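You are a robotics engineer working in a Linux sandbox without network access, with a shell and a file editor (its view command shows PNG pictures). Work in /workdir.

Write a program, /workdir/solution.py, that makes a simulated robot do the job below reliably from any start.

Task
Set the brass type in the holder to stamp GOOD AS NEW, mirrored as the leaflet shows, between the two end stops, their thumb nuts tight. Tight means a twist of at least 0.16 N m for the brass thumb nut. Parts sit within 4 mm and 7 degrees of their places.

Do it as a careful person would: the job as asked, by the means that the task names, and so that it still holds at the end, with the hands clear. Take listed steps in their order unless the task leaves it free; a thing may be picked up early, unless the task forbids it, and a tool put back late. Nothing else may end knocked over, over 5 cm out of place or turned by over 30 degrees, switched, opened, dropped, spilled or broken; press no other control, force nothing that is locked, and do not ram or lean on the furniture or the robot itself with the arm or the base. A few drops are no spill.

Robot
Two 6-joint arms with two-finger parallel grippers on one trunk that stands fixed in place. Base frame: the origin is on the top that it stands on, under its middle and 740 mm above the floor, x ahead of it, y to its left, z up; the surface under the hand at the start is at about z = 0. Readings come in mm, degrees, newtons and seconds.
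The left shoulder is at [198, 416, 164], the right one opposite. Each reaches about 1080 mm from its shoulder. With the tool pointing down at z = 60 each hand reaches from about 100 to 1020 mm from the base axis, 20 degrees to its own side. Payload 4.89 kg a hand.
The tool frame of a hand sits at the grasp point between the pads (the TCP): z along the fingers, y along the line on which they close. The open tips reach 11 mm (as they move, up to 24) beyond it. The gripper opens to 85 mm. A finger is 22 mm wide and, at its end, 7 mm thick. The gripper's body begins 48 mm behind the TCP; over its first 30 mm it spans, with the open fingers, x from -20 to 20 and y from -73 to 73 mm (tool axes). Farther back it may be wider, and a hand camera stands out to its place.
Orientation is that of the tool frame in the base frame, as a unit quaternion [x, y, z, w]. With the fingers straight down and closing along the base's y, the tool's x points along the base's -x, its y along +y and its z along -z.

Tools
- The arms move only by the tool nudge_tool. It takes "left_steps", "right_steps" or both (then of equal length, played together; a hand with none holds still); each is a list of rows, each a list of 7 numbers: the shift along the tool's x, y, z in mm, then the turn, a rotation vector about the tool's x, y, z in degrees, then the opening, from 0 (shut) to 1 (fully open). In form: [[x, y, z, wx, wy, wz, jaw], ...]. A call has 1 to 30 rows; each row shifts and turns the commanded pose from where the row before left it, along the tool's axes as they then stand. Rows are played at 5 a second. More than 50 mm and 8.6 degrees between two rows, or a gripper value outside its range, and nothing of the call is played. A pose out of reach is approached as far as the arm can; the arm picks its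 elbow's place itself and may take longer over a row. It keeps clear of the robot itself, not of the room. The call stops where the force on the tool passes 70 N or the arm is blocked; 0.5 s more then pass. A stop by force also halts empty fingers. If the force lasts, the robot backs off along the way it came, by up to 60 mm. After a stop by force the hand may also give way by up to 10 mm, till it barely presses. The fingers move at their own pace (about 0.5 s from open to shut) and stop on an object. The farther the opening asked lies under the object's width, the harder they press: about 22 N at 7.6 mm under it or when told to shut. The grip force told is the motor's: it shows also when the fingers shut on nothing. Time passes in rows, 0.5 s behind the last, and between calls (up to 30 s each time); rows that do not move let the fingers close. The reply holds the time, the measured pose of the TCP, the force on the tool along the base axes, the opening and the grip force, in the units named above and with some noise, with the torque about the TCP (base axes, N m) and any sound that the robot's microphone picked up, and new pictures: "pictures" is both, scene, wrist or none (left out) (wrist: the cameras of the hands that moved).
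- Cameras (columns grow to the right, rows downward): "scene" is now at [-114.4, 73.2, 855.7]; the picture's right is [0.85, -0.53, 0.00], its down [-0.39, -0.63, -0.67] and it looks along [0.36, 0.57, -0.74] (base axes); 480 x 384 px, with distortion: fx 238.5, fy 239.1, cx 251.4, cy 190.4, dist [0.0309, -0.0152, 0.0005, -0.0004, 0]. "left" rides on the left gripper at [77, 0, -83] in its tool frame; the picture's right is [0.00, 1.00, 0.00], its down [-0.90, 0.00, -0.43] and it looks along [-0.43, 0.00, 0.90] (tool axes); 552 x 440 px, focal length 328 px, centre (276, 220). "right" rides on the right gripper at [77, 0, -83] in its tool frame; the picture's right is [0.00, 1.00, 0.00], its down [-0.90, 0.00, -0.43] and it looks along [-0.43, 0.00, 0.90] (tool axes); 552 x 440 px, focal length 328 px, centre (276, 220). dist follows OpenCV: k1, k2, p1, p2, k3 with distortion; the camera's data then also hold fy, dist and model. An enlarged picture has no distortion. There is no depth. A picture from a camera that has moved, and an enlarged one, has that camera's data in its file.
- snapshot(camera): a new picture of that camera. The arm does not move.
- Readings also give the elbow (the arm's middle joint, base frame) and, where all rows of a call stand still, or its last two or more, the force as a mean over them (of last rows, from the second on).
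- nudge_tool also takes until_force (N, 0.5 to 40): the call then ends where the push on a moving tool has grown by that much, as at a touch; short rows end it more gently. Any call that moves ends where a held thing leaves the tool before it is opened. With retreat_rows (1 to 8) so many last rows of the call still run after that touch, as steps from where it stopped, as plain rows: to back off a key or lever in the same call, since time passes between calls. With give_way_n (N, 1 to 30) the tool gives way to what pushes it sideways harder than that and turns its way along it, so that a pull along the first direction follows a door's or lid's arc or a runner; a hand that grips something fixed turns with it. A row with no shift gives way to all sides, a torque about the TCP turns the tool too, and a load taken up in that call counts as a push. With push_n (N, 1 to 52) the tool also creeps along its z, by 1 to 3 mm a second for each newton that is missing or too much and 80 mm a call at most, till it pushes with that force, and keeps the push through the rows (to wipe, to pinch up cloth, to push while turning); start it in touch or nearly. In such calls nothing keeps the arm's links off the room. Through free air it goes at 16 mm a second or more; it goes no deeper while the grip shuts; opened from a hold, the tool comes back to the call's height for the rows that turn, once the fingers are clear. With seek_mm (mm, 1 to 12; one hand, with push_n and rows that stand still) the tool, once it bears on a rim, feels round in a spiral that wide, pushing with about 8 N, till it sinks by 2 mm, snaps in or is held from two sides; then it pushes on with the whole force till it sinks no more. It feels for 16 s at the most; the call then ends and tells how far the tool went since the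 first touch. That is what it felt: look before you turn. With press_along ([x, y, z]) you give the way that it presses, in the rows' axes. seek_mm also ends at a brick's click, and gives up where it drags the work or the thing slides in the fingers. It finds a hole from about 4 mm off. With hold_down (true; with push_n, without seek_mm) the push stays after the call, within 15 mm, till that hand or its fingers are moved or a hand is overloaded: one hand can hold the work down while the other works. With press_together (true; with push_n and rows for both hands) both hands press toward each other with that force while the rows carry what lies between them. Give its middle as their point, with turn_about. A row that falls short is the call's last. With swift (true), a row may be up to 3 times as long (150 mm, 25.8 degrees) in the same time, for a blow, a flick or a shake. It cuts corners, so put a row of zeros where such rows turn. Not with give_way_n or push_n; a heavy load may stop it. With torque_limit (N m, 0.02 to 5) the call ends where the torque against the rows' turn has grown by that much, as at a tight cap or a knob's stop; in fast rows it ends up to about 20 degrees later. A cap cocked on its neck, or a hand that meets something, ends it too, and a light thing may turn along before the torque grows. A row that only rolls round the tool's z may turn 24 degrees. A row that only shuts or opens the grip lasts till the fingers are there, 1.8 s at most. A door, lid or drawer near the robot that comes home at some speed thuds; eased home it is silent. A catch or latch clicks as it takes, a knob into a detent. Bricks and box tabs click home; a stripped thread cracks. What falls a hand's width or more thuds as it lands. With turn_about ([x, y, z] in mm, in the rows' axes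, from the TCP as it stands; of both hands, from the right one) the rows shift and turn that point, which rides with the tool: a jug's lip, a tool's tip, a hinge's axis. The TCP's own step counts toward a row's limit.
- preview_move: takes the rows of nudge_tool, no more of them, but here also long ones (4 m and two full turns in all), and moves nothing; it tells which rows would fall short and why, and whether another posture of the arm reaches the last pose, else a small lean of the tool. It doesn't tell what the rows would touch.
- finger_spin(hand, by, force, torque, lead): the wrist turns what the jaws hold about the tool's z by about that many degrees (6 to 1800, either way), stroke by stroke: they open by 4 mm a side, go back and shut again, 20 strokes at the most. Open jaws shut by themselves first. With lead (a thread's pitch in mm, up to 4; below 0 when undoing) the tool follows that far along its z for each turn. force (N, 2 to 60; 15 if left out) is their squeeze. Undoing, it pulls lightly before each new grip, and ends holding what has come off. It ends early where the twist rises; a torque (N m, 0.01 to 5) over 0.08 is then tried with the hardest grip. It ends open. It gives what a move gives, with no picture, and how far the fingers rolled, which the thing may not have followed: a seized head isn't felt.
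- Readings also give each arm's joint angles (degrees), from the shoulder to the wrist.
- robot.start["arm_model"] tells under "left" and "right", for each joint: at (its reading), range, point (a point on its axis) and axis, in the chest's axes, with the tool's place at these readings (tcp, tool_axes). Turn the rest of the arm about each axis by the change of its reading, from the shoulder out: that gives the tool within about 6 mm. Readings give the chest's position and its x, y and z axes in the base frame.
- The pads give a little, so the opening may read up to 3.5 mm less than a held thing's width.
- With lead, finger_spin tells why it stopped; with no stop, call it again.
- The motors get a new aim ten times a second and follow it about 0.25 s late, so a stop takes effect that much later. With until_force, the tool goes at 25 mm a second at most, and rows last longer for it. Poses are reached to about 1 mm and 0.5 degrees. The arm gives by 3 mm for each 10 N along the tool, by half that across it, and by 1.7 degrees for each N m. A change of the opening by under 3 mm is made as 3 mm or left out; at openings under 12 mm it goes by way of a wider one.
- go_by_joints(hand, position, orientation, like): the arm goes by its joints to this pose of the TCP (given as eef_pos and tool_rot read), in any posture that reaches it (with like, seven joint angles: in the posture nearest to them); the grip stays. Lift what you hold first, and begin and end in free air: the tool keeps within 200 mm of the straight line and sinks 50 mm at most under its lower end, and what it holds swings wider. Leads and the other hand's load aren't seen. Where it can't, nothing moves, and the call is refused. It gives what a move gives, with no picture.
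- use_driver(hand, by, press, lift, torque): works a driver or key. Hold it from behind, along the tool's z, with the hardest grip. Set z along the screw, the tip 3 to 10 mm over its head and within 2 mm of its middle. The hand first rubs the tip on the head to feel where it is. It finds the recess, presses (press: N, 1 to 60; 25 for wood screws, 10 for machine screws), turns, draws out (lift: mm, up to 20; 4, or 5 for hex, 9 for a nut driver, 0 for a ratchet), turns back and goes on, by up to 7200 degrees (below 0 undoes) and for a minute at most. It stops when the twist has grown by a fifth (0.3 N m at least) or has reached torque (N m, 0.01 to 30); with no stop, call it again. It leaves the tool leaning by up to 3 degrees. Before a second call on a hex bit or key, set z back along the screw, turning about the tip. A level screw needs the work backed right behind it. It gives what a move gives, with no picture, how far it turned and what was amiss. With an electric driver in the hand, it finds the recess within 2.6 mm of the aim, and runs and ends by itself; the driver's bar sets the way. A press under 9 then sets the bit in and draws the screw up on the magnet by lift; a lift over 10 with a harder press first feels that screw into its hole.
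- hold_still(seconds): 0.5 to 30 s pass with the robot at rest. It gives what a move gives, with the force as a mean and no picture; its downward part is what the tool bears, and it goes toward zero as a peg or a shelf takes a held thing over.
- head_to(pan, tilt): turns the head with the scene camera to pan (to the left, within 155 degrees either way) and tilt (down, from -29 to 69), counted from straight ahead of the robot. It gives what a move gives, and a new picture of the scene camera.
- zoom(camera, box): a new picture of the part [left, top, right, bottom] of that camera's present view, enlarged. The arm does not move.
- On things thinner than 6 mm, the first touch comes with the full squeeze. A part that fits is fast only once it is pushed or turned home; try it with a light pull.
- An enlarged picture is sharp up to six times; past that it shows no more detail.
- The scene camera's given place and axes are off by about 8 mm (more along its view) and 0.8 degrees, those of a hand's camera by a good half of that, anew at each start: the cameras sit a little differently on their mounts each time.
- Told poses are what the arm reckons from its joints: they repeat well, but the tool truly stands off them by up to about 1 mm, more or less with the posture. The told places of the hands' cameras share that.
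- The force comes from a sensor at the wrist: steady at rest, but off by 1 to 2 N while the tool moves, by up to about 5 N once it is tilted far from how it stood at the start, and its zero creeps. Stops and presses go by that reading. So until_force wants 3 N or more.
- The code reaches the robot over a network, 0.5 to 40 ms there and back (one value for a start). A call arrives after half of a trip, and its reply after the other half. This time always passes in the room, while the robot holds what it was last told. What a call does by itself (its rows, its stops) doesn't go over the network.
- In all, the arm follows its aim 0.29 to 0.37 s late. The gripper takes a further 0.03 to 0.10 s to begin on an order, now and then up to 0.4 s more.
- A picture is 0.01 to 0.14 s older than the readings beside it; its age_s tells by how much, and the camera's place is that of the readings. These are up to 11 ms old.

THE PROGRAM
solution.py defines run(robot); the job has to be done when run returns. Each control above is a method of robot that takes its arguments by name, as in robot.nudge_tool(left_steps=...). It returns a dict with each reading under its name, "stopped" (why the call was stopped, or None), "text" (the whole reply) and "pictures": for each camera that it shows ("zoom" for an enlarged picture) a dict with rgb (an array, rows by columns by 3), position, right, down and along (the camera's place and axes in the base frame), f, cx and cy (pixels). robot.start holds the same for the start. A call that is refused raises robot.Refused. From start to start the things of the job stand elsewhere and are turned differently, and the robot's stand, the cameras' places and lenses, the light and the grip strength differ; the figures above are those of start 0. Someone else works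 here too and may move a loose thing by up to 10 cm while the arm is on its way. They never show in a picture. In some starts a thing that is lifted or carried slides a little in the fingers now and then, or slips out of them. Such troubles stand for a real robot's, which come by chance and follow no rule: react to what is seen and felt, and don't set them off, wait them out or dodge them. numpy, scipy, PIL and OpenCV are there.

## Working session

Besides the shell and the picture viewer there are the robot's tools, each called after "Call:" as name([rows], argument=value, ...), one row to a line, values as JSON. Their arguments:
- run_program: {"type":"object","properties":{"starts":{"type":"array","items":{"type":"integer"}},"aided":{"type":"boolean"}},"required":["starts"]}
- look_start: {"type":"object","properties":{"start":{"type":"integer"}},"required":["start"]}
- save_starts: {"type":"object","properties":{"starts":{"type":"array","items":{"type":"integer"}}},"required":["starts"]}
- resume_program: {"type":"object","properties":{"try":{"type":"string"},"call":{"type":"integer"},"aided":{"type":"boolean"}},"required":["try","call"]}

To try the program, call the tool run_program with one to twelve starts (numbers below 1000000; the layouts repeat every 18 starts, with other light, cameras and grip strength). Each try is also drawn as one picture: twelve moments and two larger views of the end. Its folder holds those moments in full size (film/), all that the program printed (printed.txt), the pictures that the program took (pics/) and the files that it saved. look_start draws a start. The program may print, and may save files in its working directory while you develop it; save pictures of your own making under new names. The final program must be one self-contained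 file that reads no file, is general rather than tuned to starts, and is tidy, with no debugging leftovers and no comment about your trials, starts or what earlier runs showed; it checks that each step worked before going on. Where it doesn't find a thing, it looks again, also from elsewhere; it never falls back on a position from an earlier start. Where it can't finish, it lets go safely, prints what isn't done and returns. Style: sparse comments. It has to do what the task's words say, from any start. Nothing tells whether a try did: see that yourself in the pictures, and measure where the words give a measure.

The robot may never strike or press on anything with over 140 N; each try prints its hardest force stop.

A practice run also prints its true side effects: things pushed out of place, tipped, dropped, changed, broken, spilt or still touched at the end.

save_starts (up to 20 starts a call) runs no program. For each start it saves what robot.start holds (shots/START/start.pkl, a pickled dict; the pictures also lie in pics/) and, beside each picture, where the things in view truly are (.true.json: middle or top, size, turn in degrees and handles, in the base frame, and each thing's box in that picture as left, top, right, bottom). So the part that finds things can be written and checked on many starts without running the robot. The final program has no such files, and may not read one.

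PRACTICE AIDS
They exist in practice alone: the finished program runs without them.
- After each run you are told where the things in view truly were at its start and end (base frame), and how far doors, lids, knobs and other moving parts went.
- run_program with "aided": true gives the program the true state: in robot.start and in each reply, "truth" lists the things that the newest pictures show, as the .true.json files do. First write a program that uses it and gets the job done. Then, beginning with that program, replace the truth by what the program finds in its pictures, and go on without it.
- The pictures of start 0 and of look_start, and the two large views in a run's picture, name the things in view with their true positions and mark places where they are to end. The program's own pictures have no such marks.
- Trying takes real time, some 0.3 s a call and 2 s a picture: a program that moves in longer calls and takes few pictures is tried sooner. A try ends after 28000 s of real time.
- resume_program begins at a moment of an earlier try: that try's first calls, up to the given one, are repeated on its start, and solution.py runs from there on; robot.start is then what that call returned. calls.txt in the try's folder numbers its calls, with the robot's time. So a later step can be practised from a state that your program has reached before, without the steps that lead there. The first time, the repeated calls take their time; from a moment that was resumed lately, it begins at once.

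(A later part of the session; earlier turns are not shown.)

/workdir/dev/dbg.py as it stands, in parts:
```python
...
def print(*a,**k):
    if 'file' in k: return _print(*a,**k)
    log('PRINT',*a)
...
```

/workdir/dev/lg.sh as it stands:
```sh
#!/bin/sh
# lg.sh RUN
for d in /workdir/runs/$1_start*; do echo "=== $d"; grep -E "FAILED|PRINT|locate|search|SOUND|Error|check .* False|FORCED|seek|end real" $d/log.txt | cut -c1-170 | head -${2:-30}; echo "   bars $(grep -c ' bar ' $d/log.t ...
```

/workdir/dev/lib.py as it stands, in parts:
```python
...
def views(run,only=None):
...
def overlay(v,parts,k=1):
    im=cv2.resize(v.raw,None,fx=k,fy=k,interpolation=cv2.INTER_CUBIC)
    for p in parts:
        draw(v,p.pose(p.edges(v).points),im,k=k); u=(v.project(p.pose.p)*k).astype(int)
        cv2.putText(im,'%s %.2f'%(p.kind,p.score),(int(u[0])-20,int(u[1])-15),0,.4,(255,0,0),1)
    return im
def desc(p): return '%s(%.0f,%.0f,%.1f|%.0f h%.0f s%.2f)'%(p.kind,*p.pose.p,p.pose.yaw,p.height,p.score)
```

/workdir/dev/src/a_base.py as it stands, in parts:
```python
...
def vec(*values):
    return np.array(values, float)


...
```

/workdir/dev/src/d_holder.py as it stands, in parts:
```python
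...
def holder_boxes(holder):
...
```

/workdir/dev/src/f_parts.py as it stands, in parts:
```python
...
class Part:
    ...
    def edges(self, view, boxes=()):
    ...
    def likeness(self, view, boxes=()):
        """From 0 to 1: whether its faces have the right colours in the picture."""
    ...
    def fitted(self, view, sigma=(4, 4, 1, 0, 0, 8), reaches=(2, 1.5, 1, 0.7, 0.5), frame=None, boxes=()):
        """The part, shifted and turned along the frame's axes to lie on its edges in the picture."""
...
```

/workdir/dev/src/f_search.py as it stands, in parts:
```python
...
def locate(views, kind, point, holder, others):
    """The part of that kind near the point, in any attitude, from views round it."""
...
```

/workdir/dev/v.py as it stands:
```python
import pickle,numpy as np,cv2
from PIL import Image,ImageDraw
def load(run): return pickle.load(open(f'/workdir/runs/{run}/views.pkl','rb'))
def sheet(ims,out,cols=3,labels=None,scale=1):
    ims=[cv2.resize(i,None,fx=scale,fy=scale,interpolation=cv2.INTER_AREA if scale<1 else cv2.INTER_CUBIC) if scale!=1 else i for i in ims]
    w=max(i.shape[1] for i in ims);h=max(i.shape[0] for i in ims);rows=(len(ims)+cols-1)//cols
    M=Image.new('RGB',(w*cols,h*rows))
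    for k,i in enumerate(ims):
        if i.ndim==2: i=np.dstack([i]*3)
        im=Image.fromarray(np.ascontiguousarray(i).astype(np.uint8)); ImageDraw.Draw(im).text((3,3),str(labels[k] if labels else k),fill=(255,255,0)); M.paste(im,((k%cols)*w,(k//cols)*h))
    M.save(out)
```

Call:
run_program(starts=[106,107,109,110,111,112])

```text
start 106: the program ran to its end; ended at 1361 s after 787 calls; force stops 0; side effects: none; picture: runs/026_start106/film.png
truly, at the start (base frame, mm): letter g type middle [165.0, 769.0, 20.0], turned -63.0 degrees; letter o type middle [266.0, 317.0, 20.0], turned -47.0 degrees; letter o type middle [188.0, 841.0, 20.0], turned -63.0 degrees; letter d type middle [312.0, 397.0, 20.0], turned 38.0 degrees; blank type space middle [411.0, 627.0, 10.0], turned 40.0 degrees; letter a type middle [92.0, 792.0, 20.0], turned -63.0 degrees; letter s type middle [363.0, 336.0, 20.0], turned -76.0 degrees; blank type space middle [323.0, 562.0, 10.0], turned -25.0 degrees; letter n type middle [117.0, 744.0, 20.0], turned -63.0 degrees; letter e type middle [311.0, 323.0, 20.0], turned -76.0 degrees; letter w type middle [140.0, 817.0, 20.0], turned -63.0 degrees; black end stop middle [417.0, 495.0, 6.0], turned -111.0 degrees; black end stop middle [369.0, 721.0, 6.0], turned 9.0 degrees; brass thumb nut middle [367.0, 508.0, 6.0], turned 164.0 degrees; brass thumb nut middle [366.0, 567.0, 6.0], turned -77.0 degrees; leaflet middle [583.0, -40.0, 133.0], turned -90.0 degrees
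truly, at the end (base frame, mm): letter g type middle [259.0, 514.0, 34.0], turned -90.0 degrees; letter o type middle [259.0, 534.0, 34.0], turned 90.0 degrees; letter o type middle [259.0, 554.0, 34.0], turned -90.0 degrees; letter d type middle [259.0, 573.0, 34.0], turned -90.0 degrees; blank type space middle [259.0, 588.0, 32.0], turned 90.0 degrees; letter a type middle [259.0, 603.0, 34.0], turned -90.0 degrees; letter s type middle [259.0, 619.0, 34.0], turned -90.0 degrees; blank type space middle [259.0, 632.0, 32.0], turned -90.0 degrees; letter n type middle [259.0, 646.0, 34.0], turned -90.0 degrees; letter e type middle [259.0, 661.0, 34.0], turned -90.0 degrees; black end stop middle [259.0, 720.0, 27.0], turned 90.0 degrees; brass thumb nut middle [259.0, 733.0, 38.0], turned -25.0 degrees; type board middle [330.0, 355.0, 6.0], turned -76.0 degrees; letter i type middle [213.0, 793.0, 20.0], turned -63.0 degrees; leaflet middle [557.0, 711.0, 133.0], turned -88.0 degrees; type board middle [177.0, 805.0, 6.0], turned -63.0 degrees

start 107: the program ran to its end; ended at 1242 s after 784 calls; force stops 0; side effects: none; picture: runs/026_start107/film.png
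truly, at the start (base frame, mm): letter g type middle [238.0, 343.0, 20.0], turned 0.0 degrees; letter o type middle [245.0, -193.0, 20.0], turned -83.0 degrees; letter d type middle [292.0, -133.0, 20.0], turned -83.0 degrees; blank type space middle [293.0, -8.0, 18.0], turned 26.0 degrees; letter s type middle [352.0, -181.0, 20.0], turned -83.0 degrees; blank type space middle [186.0, 152.0, 10.0], turned 41.0 degrees; letter e type middle [299.0, -187.0, 20.0], turned -83.0 degrees; black end stop middle [427.0, 110.0, 6.0], turned -73.0 degrees; black end stop middle [342.0, 194.0, 6.0], turned 77.0 degrees; brass thumb nut middle [331.0, 61.0, 6.0], turned -110.0 degrees; brass thumb nut middle [346.0, 109.0, 6.0], turned 112.0 degrees; leaflet middle [582.0, 143.0, 133.0], turned -89.0 degrees; letter l type middle [400.0, -120.0, 20.0], turned -83.0 degrees; leaflet middle [583.0, -540.0, 133.0], turned -90.0 degrees; crack filler jar middle [619.0, 700.0, 30.0], turned -64.0 degrees; black rubber heel tip middle [409.0, -379.0, 5.0], turned -90.0 degrees
truly, at the end (base frame, mm): letter g type middle [259.0, 14.0, 34.0], turned -90.0 degrees; letter o type middle [259.0, 34.0, 34.0], turned -90.0 degrees; letter o type middle [259.0, 54.0, 34.0], turned -90.0 degrees; letter d type middle [259.0, 73.0, 34.0], turned -90.0 degrees; blank type space middle [259.0, 131.0, 32.0], turned 90.0 degrees; letter a type middle [259.0, 102.0, 34.0], turned -90.0 degrees; letter s type middle [259.0, 118.0, 34.0], turned -90.0 degrees; blank type space middle [259.0, 88.0, 32.0], turned 90.0 degrees; letter n type middle [259.0, 145.0, 34.0], turned -90.0 degrees; letter e type middle [259.0, 161.0, 34.0], turned -90.0 degrees; letter w type middle [259.0, 181.0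, 34.0], turned -90.0 degrees; black end stop middle [259.0, 220.0, 28.0], turned 90.0 degrees; black end stop middle [259.0, -20.0, 28.0], turned -90.0 degrees; brass thumb nut middle [259.0, 233.0, 38.0], turned -61.0 degrees; brass thumb nut middle [259.0, -33.0, 38.0], turned -166.0 degrees; letter l type middle [400.0, -120.0, 20.0], turned -83.0 degrees

start 109: the program ran to its end; ended at 3734 s after 2107 calls; force stops 0; side effects: none; picture: runs/026_start109/film.png
truly, at the start (base frame, mm): letter g type middle [321.0, 410.0, 20.0], turned -78.0 degrees; letter o type middle [193.0, -152.0, 20.0], turned -84.0 degrees; letter o type middle [363.0, 474.0, 20.0], turned -78.0 degrees; letter d type middle [260.0, -104.0, 20.0], turned -66.0 degrees; blank type space middle [154.0, 228.0, 10.0], turned 149.0 degrees; letter a type middle [257.0, 452.0, 20.0], turned -78.0 degrees; letter s type middle [301.0, -140.0, 20.0], turned -84.0 degrees; blank type space middle [131.0, 123.0, 10.0], turned -108.0 degrees; letter n type middle [282.0, 406.0, 20.0], turned -82.0 degrees; letter e type middle [247.0, -146.0, 20.0], turned -84.0 degrees; letter w type middle [310.0, 463.0, 20.0], turned -78.0 degrees; black end stop middle [453.0, -13.0, 6.0], turned 9.0 degrees; black end stop middle [401.0, 225.0, 6.0], turned 116.0 degrees; brass thumb nut middle [448.0, 104.0, 6.0], turned -82.0 degrees; brass thumb nut middle [391.0, 74.0, 6.0], turned 97.0 degrees; leaflet middle [607.0, 228.0, 133.0], turned -93.0 degrees
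truly, at the end (base frame, mm): letter g type middle [309.0, 64.0, 34.0], turned -90.0 degrees; letter o type middle [309.0, 104.0, 34.0], turned -90.0 degrees; letter o type middle [309.0, 84.0, 34.0], turned 90.0 degrees; letter d type middle [309.0, 123.0, 34.0], turned -90.0 degrees; letter a type middle [309.0, 153.0, 34.0], turned -90.0 degrees; letter s type middle [309.0, 168.0, 34.0], turned -90.0 degrees; blank type space middle [309.0, 138.0, 32.0], turned -90.0 degrees; letter n type middle [309.0, 196.0, 34.0], turned -90.0 degrees; letter e type middle [309.0, 212.0, 34.0], turned -90.0 degrees; letter w type middle [309.0, 231.0, 34.0], turned -90.0 degrees; black end stop middle [309.0, 30.0, 27.0], turned -90.0 degrees; black end stop middle [309.0, 271.0, 27.0], turned 90.0 degrees; brass thumb nut middle [309.0, 17.0, 38.0], turned 0.0 degrees; brass thumb nut middle [309.0, 283.0, 38.0], turned 149.0 degrees; letter l type middle [348.0, -80.0, 20.0], turned -84.0 degrees; type board middle [271.0, -116.0, 6.0], turned -84.0 degrees

start 110: the program ran to its end; ended at 886 s after 526 calls; force stops 0; side effects: none; picture: runs/026_start110/film.png
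truly, at the start (base frame, mm): letter g type middle [275.0, 330.0, 20.0], turned -87.0 degrees; letter o type middle [187.0, -163.0, 20.0], turned -36.0 degrees; letter o type middle [326.0, 387.0, 20.0], turned -87.0 degrees; letter d type middle [249.0, -105.0, 20.0], turned -99.0 degrees; blank type space middle [410.0, 131.0, 10.0], turned 6.0 degrees; letter s type middle [295.0, -167.0, 20.0], turned -99.0 degrees; blank type space middle [396.0, 43.0, 10.0], turned -168.0 degrees; letter n type middle [221.0, 327.0, 20.0], turned -87.0 degrees; letter e type middle [241.0, -158.0, 20.0], turned -99.0 degrees; letter w type middle [272.0, 384.0, 20.0], turned -87.0 degrees; black end stop middle [358.0, -17.0, 6.0], turned 18.0 degrees; black end stop middle [397.0, 227.0, 6.0], turned 66.0 degrees; brass thumb nut middle [346.0, 58.0, 6.0], turned 28.0 degrees; brass thumb nut middle [332.0, 152.0, 6.0], turned -83.0 degrees; leaflet middle [583.0, 100.0, 133.0], turned -90.0 degrees; letter l type middle [356.0, -122.0, 20.0], turned -99.0 degrees
truly, at the end (base frame, mm): letter g type middle [259.0, 14.0, 34.0], turned -90.0 degrees; letter o type middle [259.0, 54.0, 34.0], turned -90.0 degrees; letter o type middle [259.0, 34.0, 34.0], turned 90.0 degrees; letter d type middle [259.0, 73.0, 34.0], turned -90.0 degrees; blank type space middle [259.0, 88.0, 32.0], turned -90.0 degrees; letter a type middle [259.0, 102.0, 34.0], turned -90.0 degrees; letter s type middle [259.0, 118.0, 34.0], turned -90.0 degrees; blank type space middle [259.0, 131.0, 32.0], turned -90.0 degrees; letter n type middle [259.0, 145.0, 34.0], turned -90.0 degrees; letter e type middle [259.0, 160.0, 34.0], turned -90.0 degrees; letter w type middle [259.0, 180.0,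 34.0], turned -90.0 degrees; black end stop middle [259.0, -20.0, 28.0], turned -90.0 degrees; black end stop middle [259.0, 220.0, 28.0], turned 90.0 degrees; brass thumb nut middle [259.0, 233.0, 38.0], turned 72.0 degrees; brass thumb nut middle [259.0, -33.0, 38.0], turned 3.0 degrees; letter l type middle [356.0, -122.0, 20.0], turned -99.0 degrees

start 111: the program ran to its end; ended at 903 s after 588 calls; force stops 0; side effects: none; picture: runs/026_start111/film.png
truly, at the start (base frame, mm): letter g type middle [255.0, 364.0, 20.0], turned -76.0 degrees; letter o type middle [147.0, -181.0, 20.0], turned -95.0 degrees; letter o type middle [303.0, 420.0, 20.0], turned -99.0 degrees; letter d type middle [206.0, -132.0, 20.0], turned -95.0 degrees; blank type space middle [462.0, 65.0, 10.0], turned -164.0 degrees; letter s type middle [255.0, -190.0, 20.0], turned -95.0 degrees; blank type space middle [164.0, 112.0, 10.0], turned -31.0 degrees; letter e type middle [201.0, -185.0, 20.0], turned -95.0 degrees; black end stop middle [416.0, -4.0, 6.0], turned -111.0 degrees; black end stop middle [379.0, 224.0, 6.0], turned 75.0 degrees; brass thumb nut middle [398.0, 77.0, 6.0], turned -88.0 degrees; brass thumb nut middle [360.0, 136.0, 6.0], turned -117.0 degrees; crack filler jar middle [619.0, 700.0, 30.0], turned -64.0 degrees; black rubber heel tip middle [409.0, -379.0, 5.0], turned -90.0 degrees; leaflet middle [583.0, -540.0, 133.0], turned -90.0 degrees; leaflet middle [585.0, 121.0, 133.0], turned -90.0 degrees
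truly, at the end (base frame, mm): letter g type middle [259.0, 14.0, 34.0], turned -90.0 degrees; letter o type middle [259.0, 34.0, 34.0], turned -90.0 degrees; letter o type middle [259.0, 54.0, 34.0], turned -90.0 degrees; letter d type middle [259.0, 73.0, 34.0], turned -90.0 degrees; blank type space middle [259.0, 88.0, 32.0], turned -90.0 degrees; letter a type middle [259.0, 102.0, 34.0], turned -90.0 degrees; letter s type middle [259.0, 118.0, 34.0], turned -90.0 degrees; blank type space middle [259.0, 131.0, 32.0], turned 90.0 degrees; letter n type middle [259.0, 145.0, 34.0], turned -90.0 degrees; letter e type middle [259.0, 161.0, 34.0], turned -90.0 degrees; letter w type middle [259.0, 181.0, 34.0], turned -90.0 degrees; black end stop middle [259.0, -21.0, 28.0], turned -90.0 degrees; black end stop middle [259.0, 220.0, 28.0], turned 90.0 degrees; brass thumb nut middle [259.0, -33.0, 38.0], turned -2.0 degrees; brass thumb nut middle [259.0, 233.0, 38.0], turned -55.0 degrees; letter l type middle [313.0, -141.0, 20.0], turned -95.0 degrees

start 112: the program ran to its end; ended at 1164 s after 630 calls; force stops 0; side effects: none; picture: runs/026_start112/film.png
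truly, at the start (base frame, mm): letter g type middle [245.0, 352.0, 20.0], turned -124.0 degrees; letter o type middle [209.0, -161.0, 20.0], turned 130.0 degrees; letter d type middle [254.0, -96.0, 20.0], turned -87.0 degrees; letter s type middle [311.0, -147.0, 20.0], turned -87.0 degrees; blank type space middle [201.0, 67.0, 10.0], turned -31.0 degrees; letter n type middle [201.0, 368.0, 20.0], turned -88.0 degrees; letter e type middle [257.0, -149.0, 20.0], turned -87.0 degrees; black end stop middle [416.0, 25.0, 6.0], turned -88.0 degrees; black end stop middle [390.0, 282.0, 6.0], turned 138.0 degrees; brown leather sample middle [339.0, 787.0, 19.0], turned -90.0 degrees; black leather sample middle [322.0, 705.0, 19.0], turned -90.0 degrees; grey leather sample middle [175.0, 787.0, 19.0], turned -90.0 degrees; sample board middle [254.0, 705.0, 8.0], turned -90.0 degrees; letter l type middle [362.0, -90.0, 20.0], turned -87.0 degrees; cream leather sample middle [162.0, 705.0, 19.0], turned -90.0 degrees; dark heel lift middle [369.0, -244.0, 5.0], turned -80.0 degrees
truly, at the end (base frame, mm): letter g type middle [309.0, 64.0, 34.0], turned -90.0 degrees; letter o type middle [309.0, 104.0, 34.0], turned -90.0 degrees; letter o type middle [309.0, 84.0, 34.0], turned -90.0 degrees; letter d type middle [309.0, 123.0, 34.0], turned -90.0 degrees; blank type space middle [309.0, 182.0, 32.0], turned 90.0 degrees; letter a type middle [309.0, 153.0, 34.0], turned -90.0 degrees; letter s type middle [309.0, 169.0, 34.0], turned -90.0 degrees; blank type space middle [309.0, 138.0, 32.0], turned 90.0 degrees; letter n type middle [309.0, 196.0, 34.0], turned -90.0 degrees; letter e type middle [309.0, 211.0, 34.0], turned -90.0 degrees; letter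 w type middle [309.0, 231.0, 34.0], turned -90.0 degrees; black end stop middle [309.0, 30.0, 28.0], turned -90.0 degrees; black end stop middle [309.0, 270.0, 28.0], turned 90.0 degrees; brass thumb nut middle [309.0, 283.0, 38.0], turned 37.0 degrees; brass thumb nut middle [309.0, 17.0, 38.0], turned 100.0 degrees; letter l type middle [362.0, -90.0, 20.0], turned -87.0 degrees
```

```bash
cd /workdir/dev; ./lg.sh 026 70 | grep -v "locate.* \(space\|nut\)(.*s0\.[0-3]" | cut -c1-150
```

```text
=== /workdir/runs/026_start106
 108 seek [259.5 479.   52.7]
 568 PRINT the E slipped out of the fingers
 620 locate v92-95 [315.5 578.9  14. ] E(314.3,578.9,11.6|62 h23 s0.85) tilt 180
 620 search E [278.  662.4  67.2] -> E(314.3,578.9,11.6|62 h23 s1.00)
 696 FORCED DROP [259.  669.3  83.2]
 700 FAILED lower the E slipped out of the fingers
 700 PRINT the E slipped out of the fingers
 739 locate v113-116 [258.9 679.8  35. ] E(258.8,681.4,29.9|-47 h16 s0.57) tilt 89
 739 locate v113-116 [258.9 679.8  35. ] space(258.8,680.3,32.8|-82 h16 s0.52) tilt 78
 739 search E [258.4 665.1  58.4] -> E(258.8,681.4,29.9|-47 h16 s1.00)
 792 locate v118-121 [258.8 681.4  29.9] E(260.0,680.1,29.7|-261 h15 s0.53) tilt 89
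 792 locate v118-121 [258.8 681.4  29.9] space(258.8,680.3,32.8|-82 h16 s0.50) tilt 78
 852 locate v123-126 [260.  680.1  29.7] E(258.5,681.4,29.8|9 h15 s0.59) tilt 89
 852 locate v123-126 [260.  680.1  29.7] space(258.8,680.0,33.1|90 h16 s0.50) tilt 103
 908 locate v128-131 [258.5 681.4  29.8] E(258.8,681.4,29.6|-84 h16 s0.57) tilt 90
 908 locate v128-131 [258.5 681.4  29.8] space(258.7,680.0,32.8|-99 h17 s0.52) tilt 76
 946 FAILED take the grip on the E is wrong
 946 PRINT the grip on the E is wrong
 980 locate v135-138 [259.  680.9  29.6] E(258.6,682.2,29.8|-100 h16 s0.64) tilt 90
 980 locate v135-138 [259.  680.9  29.6] space(258.7,681.1,32.9|86 h16 s0.49) tilt 102
1157 FORCED DROP [336.7 696.8  93.1]
1160 PRINT the nut slipped out of the fingers
1169 search nut [327.8 735.6  72.6] -> nut(345.8,655.9,5.7|12 h11 s1.00)
1361 end real 1078.5 175
   bars 1 detours 18
=== /workdir/runs/026_start107
 504 FORCED DROP [368.3 137.2  96.2]
 509 PRINT the A slipped out of the fingers
 547 locate v74-77 [294.7  -4.4  35. ] A(286.6,-8.2,16.1|25 h23 s0.14) tilt 179
 578 locate v78-81 [383.6 282.   14. ] A(383.3,286.3,8.8|-105 h18 s0.67) tilt 92
 578 locate v78-81 [383.6 282.   14. ] space(385.4,285.6,11.1|-183 h12 s0.43) tilt 90
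 578 search A [389.   78.   69.8] -> A(383.3,286.3,8.8|-105 h18 s1.00)
 682 FORCED DROP [265.  123.4  92.3]
 687 PRINT the S slipped out of the fingers
 724 locate v102-105 [326.9 115.4  14. ] S(333.8,116.2,11.8|-1 h23 s0.81) tilt 179
 724 locate v102-105 [326.9 115.4  14. ] space(334.0,116.1,14.4|-182 h20 s0.49) tilt 5
 724 search S [258.9 118.   67.2] -> S(333.8,116.2,11.8|-1 h23 s1.00)
 925 FORCED DROP [196.9 248.1  92.1]
 929 PRINT the W slipped out of the fingers
 939 search W [196.2 203.1  67. ] -> W(203.9,309.8,20.1|22 h23 s1.00)
 982 PRINT the stop slipped out of the fingers
 991 search stop [427.2 109.2  67. ] -> stop(420.5,106.9,4.8|14 h11 s1.00)
1007 FORCED DROP [361.6 197.8  92.1]
1012 PRINT the stop slipped out of the fingers
1019 search stop [357.5 204.7  67. ] -> stop(366.4,190.3,5.2|84 h11 s1.00)
1242 end real 1016.6 177
   bars 0 detours 14
=== /workdir/runs/026_start109
 304 FORCED DROP [362.9 338.7  92.1]
 307 PRINT the G slipped out of the fingers
 334 locate v57-60 [345.  302.8  14. ] G(346.3,310.5,14.1|-180 h27 s0.89) tilt 90
 334 locate v57-60 [345.  302.8  14. ] space(346.1,312.4,16.8|5 h22 s0.49) tilt 88
 334 search G [371.8 295.5  67.4] -> G(346.3,310.5,14.1|-180 h27 s1.00)
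 373 locate v62-65 [346.3 310.5  14.1] G(346.3,310.6,14.2|0 h27 s0.86) tilt 90
 373 locate v62-65 [346.3 310.5  14.1] space(346.0,312.4,16.8|7 h22 s0.48) tilt 87
 407 locate v67-70 [346.3 310.6  14.2] G(346.4,310.5,14.1|0 h27 s0.87) tilt 90
 407 locate v67-70 [346.3 310.6  14.2] space(346.1,312.2,16.9|-173 h22 s0.45) tilt 87
 442 locate v72-75 [346.4 310.5  14.1] G(346.4,310.5,14.2|-179 h27 s0.90) tilt 90
 442 locate v72-75 [346.4 310.5  14.1] space(346.2,312.4,16.8|-176 h22 s0.50) tilt 92
 473 locate v77-80 [346.4 310.5  14.2] G(346.6,310.6,13.8|-179 h27 s0.86) tilt 90
 473 locate v77-80 [346.4 310.5  14.2] space(345.2,311.7,17.3|-180 h20 s0.50) tilt 62
 507 locate v82-85 [346.6 310.6  13.8] G(346.3,310.7,13.7|-179 h27 s0.88) tilt 90
 507 locate v82-85 [346.6 310.6  13.8] space(346.1,312.3,16.6|-175 h22 s0.50) tilt 92
 540 locate v87-90 [346.3 310.7  13.7] G(346.3,310.4,14.1|-179 h27 s0.88) tilt 90
 540 locate v87-90 [346.3 310.7  13.7] space(345.1,312.7,16.2|-180 h20 s0.54) tilt 63
 573 locate v92-95 [346.3 310.4  14.1] G(346.3,310.5,14.2|1 h27 s0.89) tilt 90
 573 locate v92-95 [346.3 310.4  14.1] space(346.1,312.3,16.8|4 h21 s0.50) tilt 88
 604 locate v97-100 [346.3 310.5  14.2] G(346.3,310.4,14.2|1 h27 s0.88) tilt 90
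 604 locate v97-100 [346.3 310.5  14.2] space(345.2,313.1,16.2|-179 h20 s0.55) tilt 60
 634 locate v102-105 [346.3 310.4  14.2] G(346.5,310.7,13.7|2 h27 s0.85) tilt 90
 634 locate v102-105 [346.3 310.4  14.2] space(345.3,313.1,16.0|-178 h20 s0.55) tilt 61
 663 locate v107-110 [346.5 310.7  13.7] G(346.3,310.4,14.0|1 h27 s0.85) tilt 90
 693 locate v112-115 [346.3 310.4  14. ] G(346.4,310.5,14.2|2 h27 s0.89) tilt 89
 693 locate v112-115 [346.3 310.4  14. ] space(345.3,313.2,16.0|3 h20 s0.54) tilt 119
 722 locate v117-120 [346.4 310.5  14.2] G(346.4,310.4,14.1|-179 h27 s0.89) tilt 90
 722 locate v117-120 [346.4 310.5  14.2] space(345.3,313.0,16.1|-179 h20 s0.53) tilt 119
 752 locate v122-125 [346.4 310.4  14.1] G(346.3,310.6,13.9|1 h27 s0.87) tilt 90
 752 locate v122-125 [346.4 310.4  14.1] space(345.8,312.4,16.7|-173 h22 s0.48) tilt 87
 784 locate v127-130 [346.3 310.6  13.9] G(346.2,310.3,14.2|1 h27 s0.88) tilt 90
 784 locate v127-130 [346.3 310.6  13.9] space(345.1,313.0,16.1|2 h20 s0.54) tilt 119
 817 locate v132-135 [346.2 310.3  14.2] G(346.4,310.5,14.1|-180 h27 s0.88) tilt 90
 817 locate v132-135 [346.2 310.3  14.2] space(345.2,313.1,16.1|0 h20 s0.56) tilt 119
 848 locate v137-140 [346.4 310.5  14.1] G(346.2,310.4,14.3|-179 h27 s0.88) tilt 90
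 848 locate v137-140 [346.4 310.5  14.1] space(345.0,312.8,16.3|1 h19 s0.53) tilt 117
 878 locate v142-145 [346.2 310.4  14.3] G(346.4,310.4,14.1|-180 h27 s0.87) tilt 90
 878 locate v142-145 [346.2 310.4  14.3] space(344.3,312.3,16.8|-180 h21 s0.45) tilt 90
 914 locate v147-150 [346.4 310.4  14.1] G(346.5,310.6,13.7|2 h27 s0.88) tilt 89
 914 locate v147-150 [346.4 310.4  14.1] space(345.4,314.6,10.9|0 h23 s0.51) tilt 30
 949 locate v152-155 [346.5 310.6  13.7] G(346.3,310.5,14.1|-180 h27 s0.86) tilt 90
 949 locate v152-155 [346.5 310.6  13.7] space(346.1,312.3,16.7|4 h21 s0.52) tilt 88
 985 locate v157-160 [346.3 310.5  14.1] G(346.3,310.5,14.1|1 h27 s0.88) tilt 90
 985 locate v157-160 [346.3 310.5  14.1] space(345.3,311.8,16.2|6 h17 s0.40) tilt 105
1018 locate v162-165 [346.3 310.5  14.1] G(346.3,310.6,14.2|0 h27 s0.88) tilt 90
1018 locate v162-165 [346.3 310.5  14.1] space(345.6,312.5,17.3|-166 h23 s0.40) tilt 96
1054 locate v167-170 [346.3 310.6  14.2] G(346.4,310.4,14.1|-179 h27 s0.87) tilt 90
   bars 0 detours 180
=== /workdir/runs/026_start110
 297 FORCED DROP [321.4 208.6  92.1]
 300 PRINT the G slipped out of the fingers
 312 search G [320.7 158.5  65.1] -> G(319.7,247.0,11.9|-5 h23 s1.00)
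 353 FORCED DROP [195.9  15.1  92.2]
 357 PRINT the O slipped out of the fingers
 366 search O [220.6  34.1  66.6] -> O(193.3,-27.6,11.7|28 h23 s1.00)
 886 end real 689.8 117
   bars 0 detours 1
=== /workdir/runs/026_start111
 562 FORCED DROP [258.5 153.1  87.9]
 565 FAILED lower the N slipped out of the fingers
 565 PRINT the N slipped out of the fingers
 600 locate v90-93 [260.3 147.6  33.5] N(258.9,147.2,35.5|-0 h23 s0.71) tilt 0
 600 search N [258.1 148.4  65.1] -> N(258.9,147.2,35.5|-0 h23 s1.00)
 642 FORCED DROP [197.3 -13.8  92.1]
 645 PRINT the E slipped out of the fingers
 654 search E [199.   23.3  67. ] -> E(200.0,-53.9,11.5|4 h23 s1.00)
 903 end real 718.0 130
   bars 5 detours 5
=== /workdir/runs/026_start112
 536 FAILED take the space has been moved
 536 PRINT the space has been moved
 565 locate v76-79 [419.7 403.    8.6] space(419.6,403.8,9.3|70 h19 s0.84) tilt 1
 656 FORCED DROP [ 253.  -101.2   92. ]
 659 PRINT the E slipped out of the fingers
 668 search E [250.3 -63.7  68.4] -> E(256.9,-149.2,19.7|2 h23 s1.00)
 682 FORCED DROP [309.  217.1  92.3]
 687 PRINT the E slipped out of the fingers
 723 locate v108-111 [182.7 183.9  14. ] E(181.9,182.9,7.5|-68 h16 s0.66) tilt 93
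 723 locate v108-111 [182.7 183.9  14. ] space(181.2,181.6,8.8|-6 h13 s0.47) tilt 89
 723 search E [307.8 212.9  67.7] -> E(181.9,182.9,7.5|-68 h16 s1.00)
1164 end real 906.2 138
   bars 0 detours 4
```

```bash
cd /workdir/dev; awk '$1>300 && $1<450' ../runs/026_start109/log.txt | cut -c1-170; echo ...; grep -n "took\|== step\|PRINT" ../runs/026_start109/log.txt | sed -n 6,30p | cut -c1-120; awk '$1>690 && $1<1060' ../runs/026_start106/log.txt | grep -v "space(" | cut -c1-150
```

```text
 302 took v48 20.8 [-2.8 -0.  24.8] s0.91 [-0.1 -0.1  0.3]
 304 FORCED DROP [362.9 338.7  92.1]
 307 PRINT the G slipped out of the fingers
 334 locate v57-60 [345.  302.8  14. ] G(346.3,310.5,14.1|-180 h27 s0.89) tilt 90
 334 locate v57-60 [345.  302.8  14. ] space(346.1,312.4,16.8|5 h22 s0.49) tilt 88
 334 locate v57-60 [345.  302.8  14. ] nut(346.0,310.1,15.2|21 h18 s0.21) tilt 18
 334 search G [371.8 295.5  67.4] -> G(346.3,310.5,14.1|-180 h27 s1.00)
 334 plan left  (353.5,323.9,35.9|1,-28.6) 33.0 -> (389.1,174.1,24.8|270,55.0) DETOUR
 373 locate v62-65 [346.3 310.5  14.1] G(346.3,310.6,14.2|0 h27 s0.86) tilt 90
 373 locate v62-65 [346.3 310.5  14.1] space(346.0,312.4,16.8|7 h22 s0.48) tilt 87
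 373 locate v62-65 [346.3 310.5  14.1] nut(346.1,309.5,15.6|-105 h13 s0.21) tilt 6
 373 look v65 G(346.3,310.5,14.1|-180 h27 s1.00) -> G(346.3,310.6,14.2|0 h27 s1.00)
 373 plan left  (355.8,324.3,35.9|1,-28.8) 33.0 -> (389.1,173.8,27.0|270,55.0) DETOUR
 373 plan left  (355.8,324.3,35.9|1,-28.8) 33.0 -> (389.1,173.8,27.0|270,55.0) DETOUR
 407 locate v67-70 [346.3 310.6  14.2] G(346.4,310.5,14.1|0 h27 s0.87) tilt 90
 407 locate v67-70 [346.3 310.6  14.2] space(346.1,312.2,16.9|-173 h22 s0.45) tilt 87
 407 locate v67-70 [346.3 310.6  14.2] nut(346.2,309.7,15.5|-157 h18 s0.21) tilt 18
 407 look v70 G(346.3,310.6,14.2|0 h27 s1.00) -> G(346.4,310.5,14.1|0 h27 s1.00)
 407 plan left  (353.7,323.9,35.9|1,-28.6) 33.0 -> (389.1,174.1,24.8|270,55.0) DETOUR
 407 plan left  (353.7,323.9,35.9|1,-28.6) 33.0 -> (389.1,174.1,24.8|270,55.0) DETOUR
 442 locate v72-75 [346.4 310.5  14.1] G(346.4,310.5,14.2|-179 h27 s0.90) tilt 90
 442 locate v72-75 [346.4 310.5  14.1] space(346.2,312.4,16.8|-176 h22 s0.50) tilt 92
 442 locate v72-75 [346.4 310.5  14.1] nut(345.5,310.8,16.1|-172 h18 s0.15) tilt 20
 442 look v75 G(346.4,310.5,14.1|0 h27 s1.00) -> G(346.4,310.5,14.2|-179 h27 s1.00)
 442 plan left  (356.0,324.1,35.9|1,-28.8) 33.0 -> (389.1,173.8,26.9|270,55.0) DETOUR
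 442 plan left  (356.0,324.1,35.9|1,-28.8) 33.0 -> (389.1,173.8,26.9|270,55.0) DETOUR
...
32: 302 took v48 20.8 [-2.8 -0.  24.8] s0.91 [-0.1 -0.1  0.3]
34: 307 PRINT the G slipped out of the fingers
564:3108 took v497 21.2 [-3.8  0.  25.6] s1.00 [-0.2 -0.1  0.1]
575:3172 took v505 21.2 [ 0.2  0.  25.8] s0.99 [-0.1  0.1 -0.1]
580:3199 took v508 20.8 [-2.8 -0.  25.4] s0.85 [ 0.3 -0.   0.2]
586:3215 == step 3O
593:3231 took v514 20.8 [-2.3 -0.  24.6] s0.93 [0.2 0.5 0.2]
599:3253 == step 4O
603:3261 took v518 20.8 [-2.5 -0.  25.3] s0.86 [-0.1 -0.2  0.2]
609:3279 == step 5D
613:3287 took v522 20.8 [-3.6 -0.  24.3] s0.86 [ 0.5 -0.5  0.1]
619:3304 == step 6space
623:3312 took v526 20.8 [-5.8 -0.  25.7] s0.96 [ 0.1  0.4 -0.2]
629:3328 == step 7A
634:3357 took v530 20.8 [ 4.1  0.  25.2] s0.89 [0.1 0.5 0.3]
640:3374 == step 8S
644:3382 took v534 20.8 [ 5.7  0.  25.3] s0.89 [0.1 0.2 0.4]
650:3400 == step 9space
654:3410 took v538 20.8 [ 6.9  0.  27.1] s0.88 [-0.2 -0.1 -0.3]
660:3429 == step 10N
664:3438 took v542 21.2 [ 4.2  0.  25.2] s0.87 [0.  0.3 0.3]
670:3455 == step 11E
674:3464 took v546 20.8 [ 5.5 -0.  25.4] s0.87 [-0.2  0.3  0.4]
680:3481 == step 12W
685:3508 took v550 20.8 [ 0.8  0.  25. ] s0.92 [-0.   0.4  0.3]
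 695 held [ 4.7  0.1 24.7] s0.59 [ 0.1  0.1 -0.2  0.1  0.2 -0. ]
 695 holder v104 [258.9 600.3   0. ] -0.0 share 0.99 [-0.7  0.   0.2  0. ]
 696 FORCED DROP [259.  669.3  83.2]
 700 FAILED lower the E slipped out of the fingers
 700 PRINT the E slipped out of the fingers
 739 locate v113-116 [258.9 679.8  35. ] E(258.8,681.4,29.9|-47 h16 s0.57) tilt 89
 739 locate v113-116 [258.9 679.8  35. ] nut(258.8,680.6,31.1|-166 h13 s0.27) tilt 6
 739 search E [258.4 665.1  58.4] -> E(258.8,681.4,29.9|-47 h16 s1.00)
 739 plan left  (258.2,680.4,59.2|90,-0.0) 33.0 -> (339.7,625.7,36.8|270,-1.0) DETOUR
 792 locate v118-121 [258.8 681.4  29.9] E(260.0,680.1,29.7|-261 h15 s0.53) tilt 89
 792 locate v118-121 [258.8 681.4  29.9] nut(258.7,680.6,30.9|63 h14 s0.28) tilt 7
 792 look v121 E(258.8,681.4,29.9|-47 h16 s1.00) -> E(260.0,680.1,29.7|-261 h15 s1.00)
 792 plan left  (259.6,680.1,58.9|90,-0.0) 35.0 -> (339.7,625.1,36.7|270,-0.1) DETOUR
 792 plan left  (259.6,680.1,58.9|90,-0.0) 35.0 -> (339.7,625.1,36.7|270,-0.1) DETOUR
 852 locate v123-126 [260.  680.1  29.7] E(258.5,681.4,29.8|9 h15 s0.59) tilt 89
 852 locate v123-126 [260.  680.1  29.7] nut(258.6,680.5,30.9|-258 h13 s0.26) tilt 6
 852 look v126 E(260.0,680.1,29.7|-261 h15 s1.00) -> E(258.5,681.4,29.8|9 h15 s1.00)
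 852 plan left  (258.6,680.4,59.0|90,0.0) 33.0 -> (339.7,625.8,36.8|270,-0.8) DETOUR
 852 plan left  (258.6,680.4,59.0|90,0.0) 33.0 -> (339.7,625.8,36.8|270,-0.8) DETOUR
 908 locate v128-131 [258.5 681.4  29.8] E(258.8,681.4,29.6|-84 h16 s0.57) tilt 90
 908 locate v128-131 [258.5 681.4  29.8] nut(259.3,680.6,31.0|-34 h14 s0.28) tilt 7
 908 look v131 E(258.5,681.4,29.8|9 h15 s1.00) -> E(258.8,681.4,29.6|-84 h16 s1.00)
 908 plan left  (257.2,680.4,58.9|91,0.0) 30.0 -> (339.7,626.0,36.8|270,-0.3) DETOUR
 908 plan left  (257.2,680.4,58.9|91,0.0) 30.0 -> (339.7,626.0,36.8|270,-0.3) DETOUR
 936 look v132 E(258.8,681.4,29.6|-84 h16 s1.00) -> E(259.0,680.9,29.6|-82 h16 s1.00)
 936 plan left  (257.5,679.9,58.9|93,-0.0) 30.0 -> (339.7,626.0,36.8|270,-0.3) DETOUR
 944 STOP stopped in row 4 (left hand): the held thing left the tool; the commanded pose is now the measured one
 946 FAILED take the grip on the E is wrong
 946 PRINT the grip on the E is wrong
 947 plan left  (257.5,679.9,58.9|93,-0.0) 30.0 -> (339.7,626.0,36.8|270,-0.3) DETOUR
 980 locate v135-138 [259.  680.9  29.6] E(258.6,682.2,29.8|-100 h16 s0.64) tilt 90
 980 locate v135-138 [259.  680.9  29.6] nut(258.3,681.6,31.1|-72 h13 s0.27) tilt 5
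 980 look v138 E(259.0,680.9,29.6|-82 h16 s1.00) -> E(258.6,682.2,29.8|-100 h16 s1.00)
 980 plan left  (257.7,681.2,59.0|90,0.0) 33.0 -> (339.7,626.3,36.8|270,0.3) DETOUR
 980 plan left  (257.7,681.2,59.0|90,0.0) 33.0 -> (339.7,626.3,36.8|270,0.3) DETOUR
1011 look v139 E(258.6,682.2,29.8|-100 h16 s1.00) -> E(258.5,682.2,29.8|-99 h16 s1.00)
1011 plan left  (257.7,681.2,59.0|91,-0.0) 33.0 -> (339.7,626.3,36.8|270,0.3) DETOUR
1018 took v140 21.1 [ 1.1 -0.  28.5] s0.65 [ 0.2  0.1 -0. ]
1035 released (340.1,626.3,36.8|270,0.2)
1037 plan left  (340.1,614.8,29.5|270,-25.0) 33.0 -> (389.7,670.0,26.6|270,55.0) DETOUR
1039 look v142 E(340.1,625.1,7.5|-0 h15 s1.00) -> E(338.6,625.2,7.2|-1 h15 s1.00)
1039 plan left  (338.6,615.0,29.2|270,-25.0) 33.0 -> (389.7,670.0,26.6|270,55.0) DETOUR
1045 took v143 20.9 [-0.1  0.  24.6] s0.86 [-0.2  0.1 -0.3]
1056 released (390.3,669.8,26.5|270,55.3)
1057 plan left  (390.3,644.6,36.3|270,0.0) 33.0 -> (259.7,667.2,58.3|90,0.0) 
```

```bash
cd /workdir/dev; cat > t26.py <<'E'
from lib import *
V=views('026_start109',[57,58,59,60,61,66])
g=V[0].found[0]; ims=[]
for v in V:
    s=g.fitted(v,(3,3,.5,0,0,5),boxes=holder_boxes(V[0].holder))
    print(v.n,v.tag,desc(s),'likeness %.2f'%s.likeness(v),len(g.edges(v).points))
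    ims.append(overlay(v,[s]))
sheet(ims,'m1.png',3,[str(v.n) for v in V],0.8)
E
python3 t26.py
```

```text
57 look_round space(345,316,9.7|-0 h19 s0.47) likeness 1.00 75
58 look_round space(345,318,9.7|0 h19 s0.21) likeness 0.88 83
59 look_round space(345,315,9.7|0 h19 s0.32) likeness 0.84 75
60 look_round space(345,317,9.7|1 h19 s0.28) likeness 0.88 83
61 look_at space(345,318,9.7|-5 h19 s0.17) likeness 0.93 73
66 look_at space(345,318,9.7|-5 h19 s0.17) likeness 0.93 73
```

View /workdir/dev/m1.png

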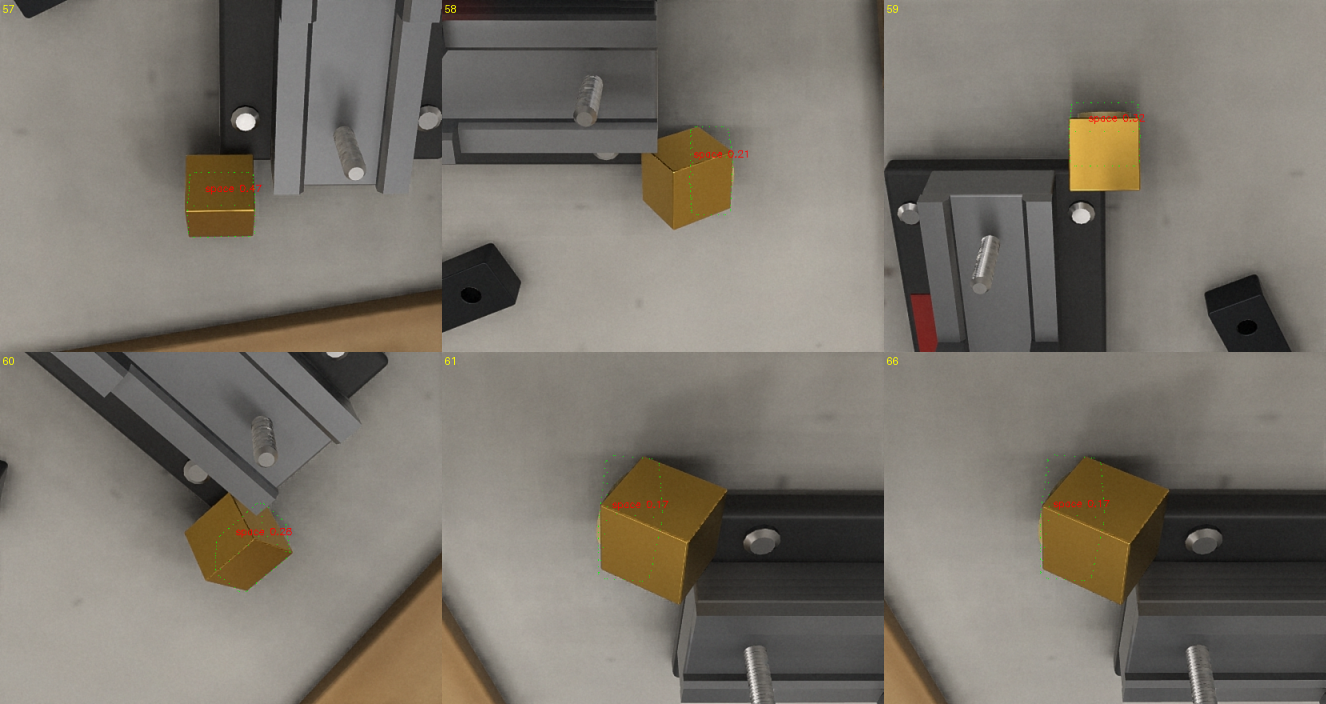

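```bash
cd /workdir/dev; cat > t26.py <<'E'
from lib import *
V=views('026_start109',[57,58,59,60,61,66])
h=V[0].holder
g=locate(V[:4],'G',vec(345,302.8,14),h,[]); ims=[]; print(desc(g),g.pose.R.round(2),g.ground)
for v in V:
    s=g.fitted(v,(3,3,.5,0,0,5),boxes=holder_boxes(h))
    print(v.n,v.tag,desc(s),'likeness %.2f'%s.likeness(v,holder_boxes(h)),len(g.edges(v).points))
    ims.append(overlay(v,[s]))
sheet(ims,'m1.png',3,[str(v.n) for v in V],0.8)
E
python3 t26.py; awk '$1>3040 && $1<3110' ../runs/026_start109/log.txt | cut -c1-150
```

```text
G(346,310,14.2|-0 h27 s0.91) [[-0.01  0.    1.  ]
 [ 0.85  0.53  0.01]
 [-0.53  0.85 -0.01]] 0.0
57 look_round G(346,311,14.2|-0 h27 s0.92) likeness 1.00 87
58 look_round G(346,310,14.4|-0 h27 s0.92) likeness 0.98 97
59 look_round G(346,311,14.3|-1 h27 s0.98) likeness 1.00 56
60 look_round G(346,310,14.2|1 h27 s0.82) likeness 0.89 97
61 look_at G(347,311,14.4|0 h27 s0.00) likeness 0.00 94
66 look_at G(347,311,14.4|0 h27 s0.00) likeness 0.00 94
3060 locate v487-490 [346.4 310.7  13.9] G(346.4,310.5,14.2|2 h27 s0.89) tilt 89
3060 locate v487-490 [346.4 310.7  13.9] space(345.0,311.8,17.5|0 h20 s0.50) tilt 118
3060 locate v487-490 [346.4 310.7  13.9] nut(345.5,311.0,15.9|-40 h19 s0.17) tilt 22
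3060 look v490 G(346.4,310.7,13.9|-179 h27 s1.00) -> G(346.4,310.5,14.2|2 h27 s1.00)
3060 plan left  (356.0,324.1,35.9|0,-28.8) 33.0 -> (389.1,173.8,26.9|270,55.0) DETOUR
3060 plan left  (356.0,324.1,35.9|0,-28.8) 33.0 -> (389.1,173.8,26.9|270,55.0) DETOUR
3089 locate v492-495 [346.4 310.5  14.2] G(346.0,310.5,14.3|-182 h28 s0.84) tilt 92
3089 locate v492-495 [346.4 310.5  14.2] space(345.2,313.2,15.9|0 h20 s0.55) tilt 119
3089 locate v492-495 [346.4 310.5  14.2] nut(346.1,309.5,15.3|-45 h14 s0.22) tilt 9
3089 look v495 G(346.4,310.5,14.2|2 h27 s1.00) -> G(346.0,310.5,14.3|-182 h28 s1.00)
3089 plan left  (346.9,314.5,39.5|91,0.0) 29.0 -> (389.1,160.6,32.8|270,32.7) DETOUR
3089 plan left  (346.9,314.5,39.5|91,0.0) 29.0 -> (389.1,160.6,32.8|270,32.7) DETOUR
3102 look v496 G(346.0,310.5,14.3|-182 h28 s1.00) -> G(346.3,310.6,14.2|-183 h28 s1.00)
3102 plan left  (347.2,314.6,39.4|90,0.0) 29.0 -> (389.1,160.6,32.8|270,32.7) DETOUR
3108 took v497 21.2 [-3.8  0.  25.6] s1.00 [-0.2 -0.1  0.1]
```

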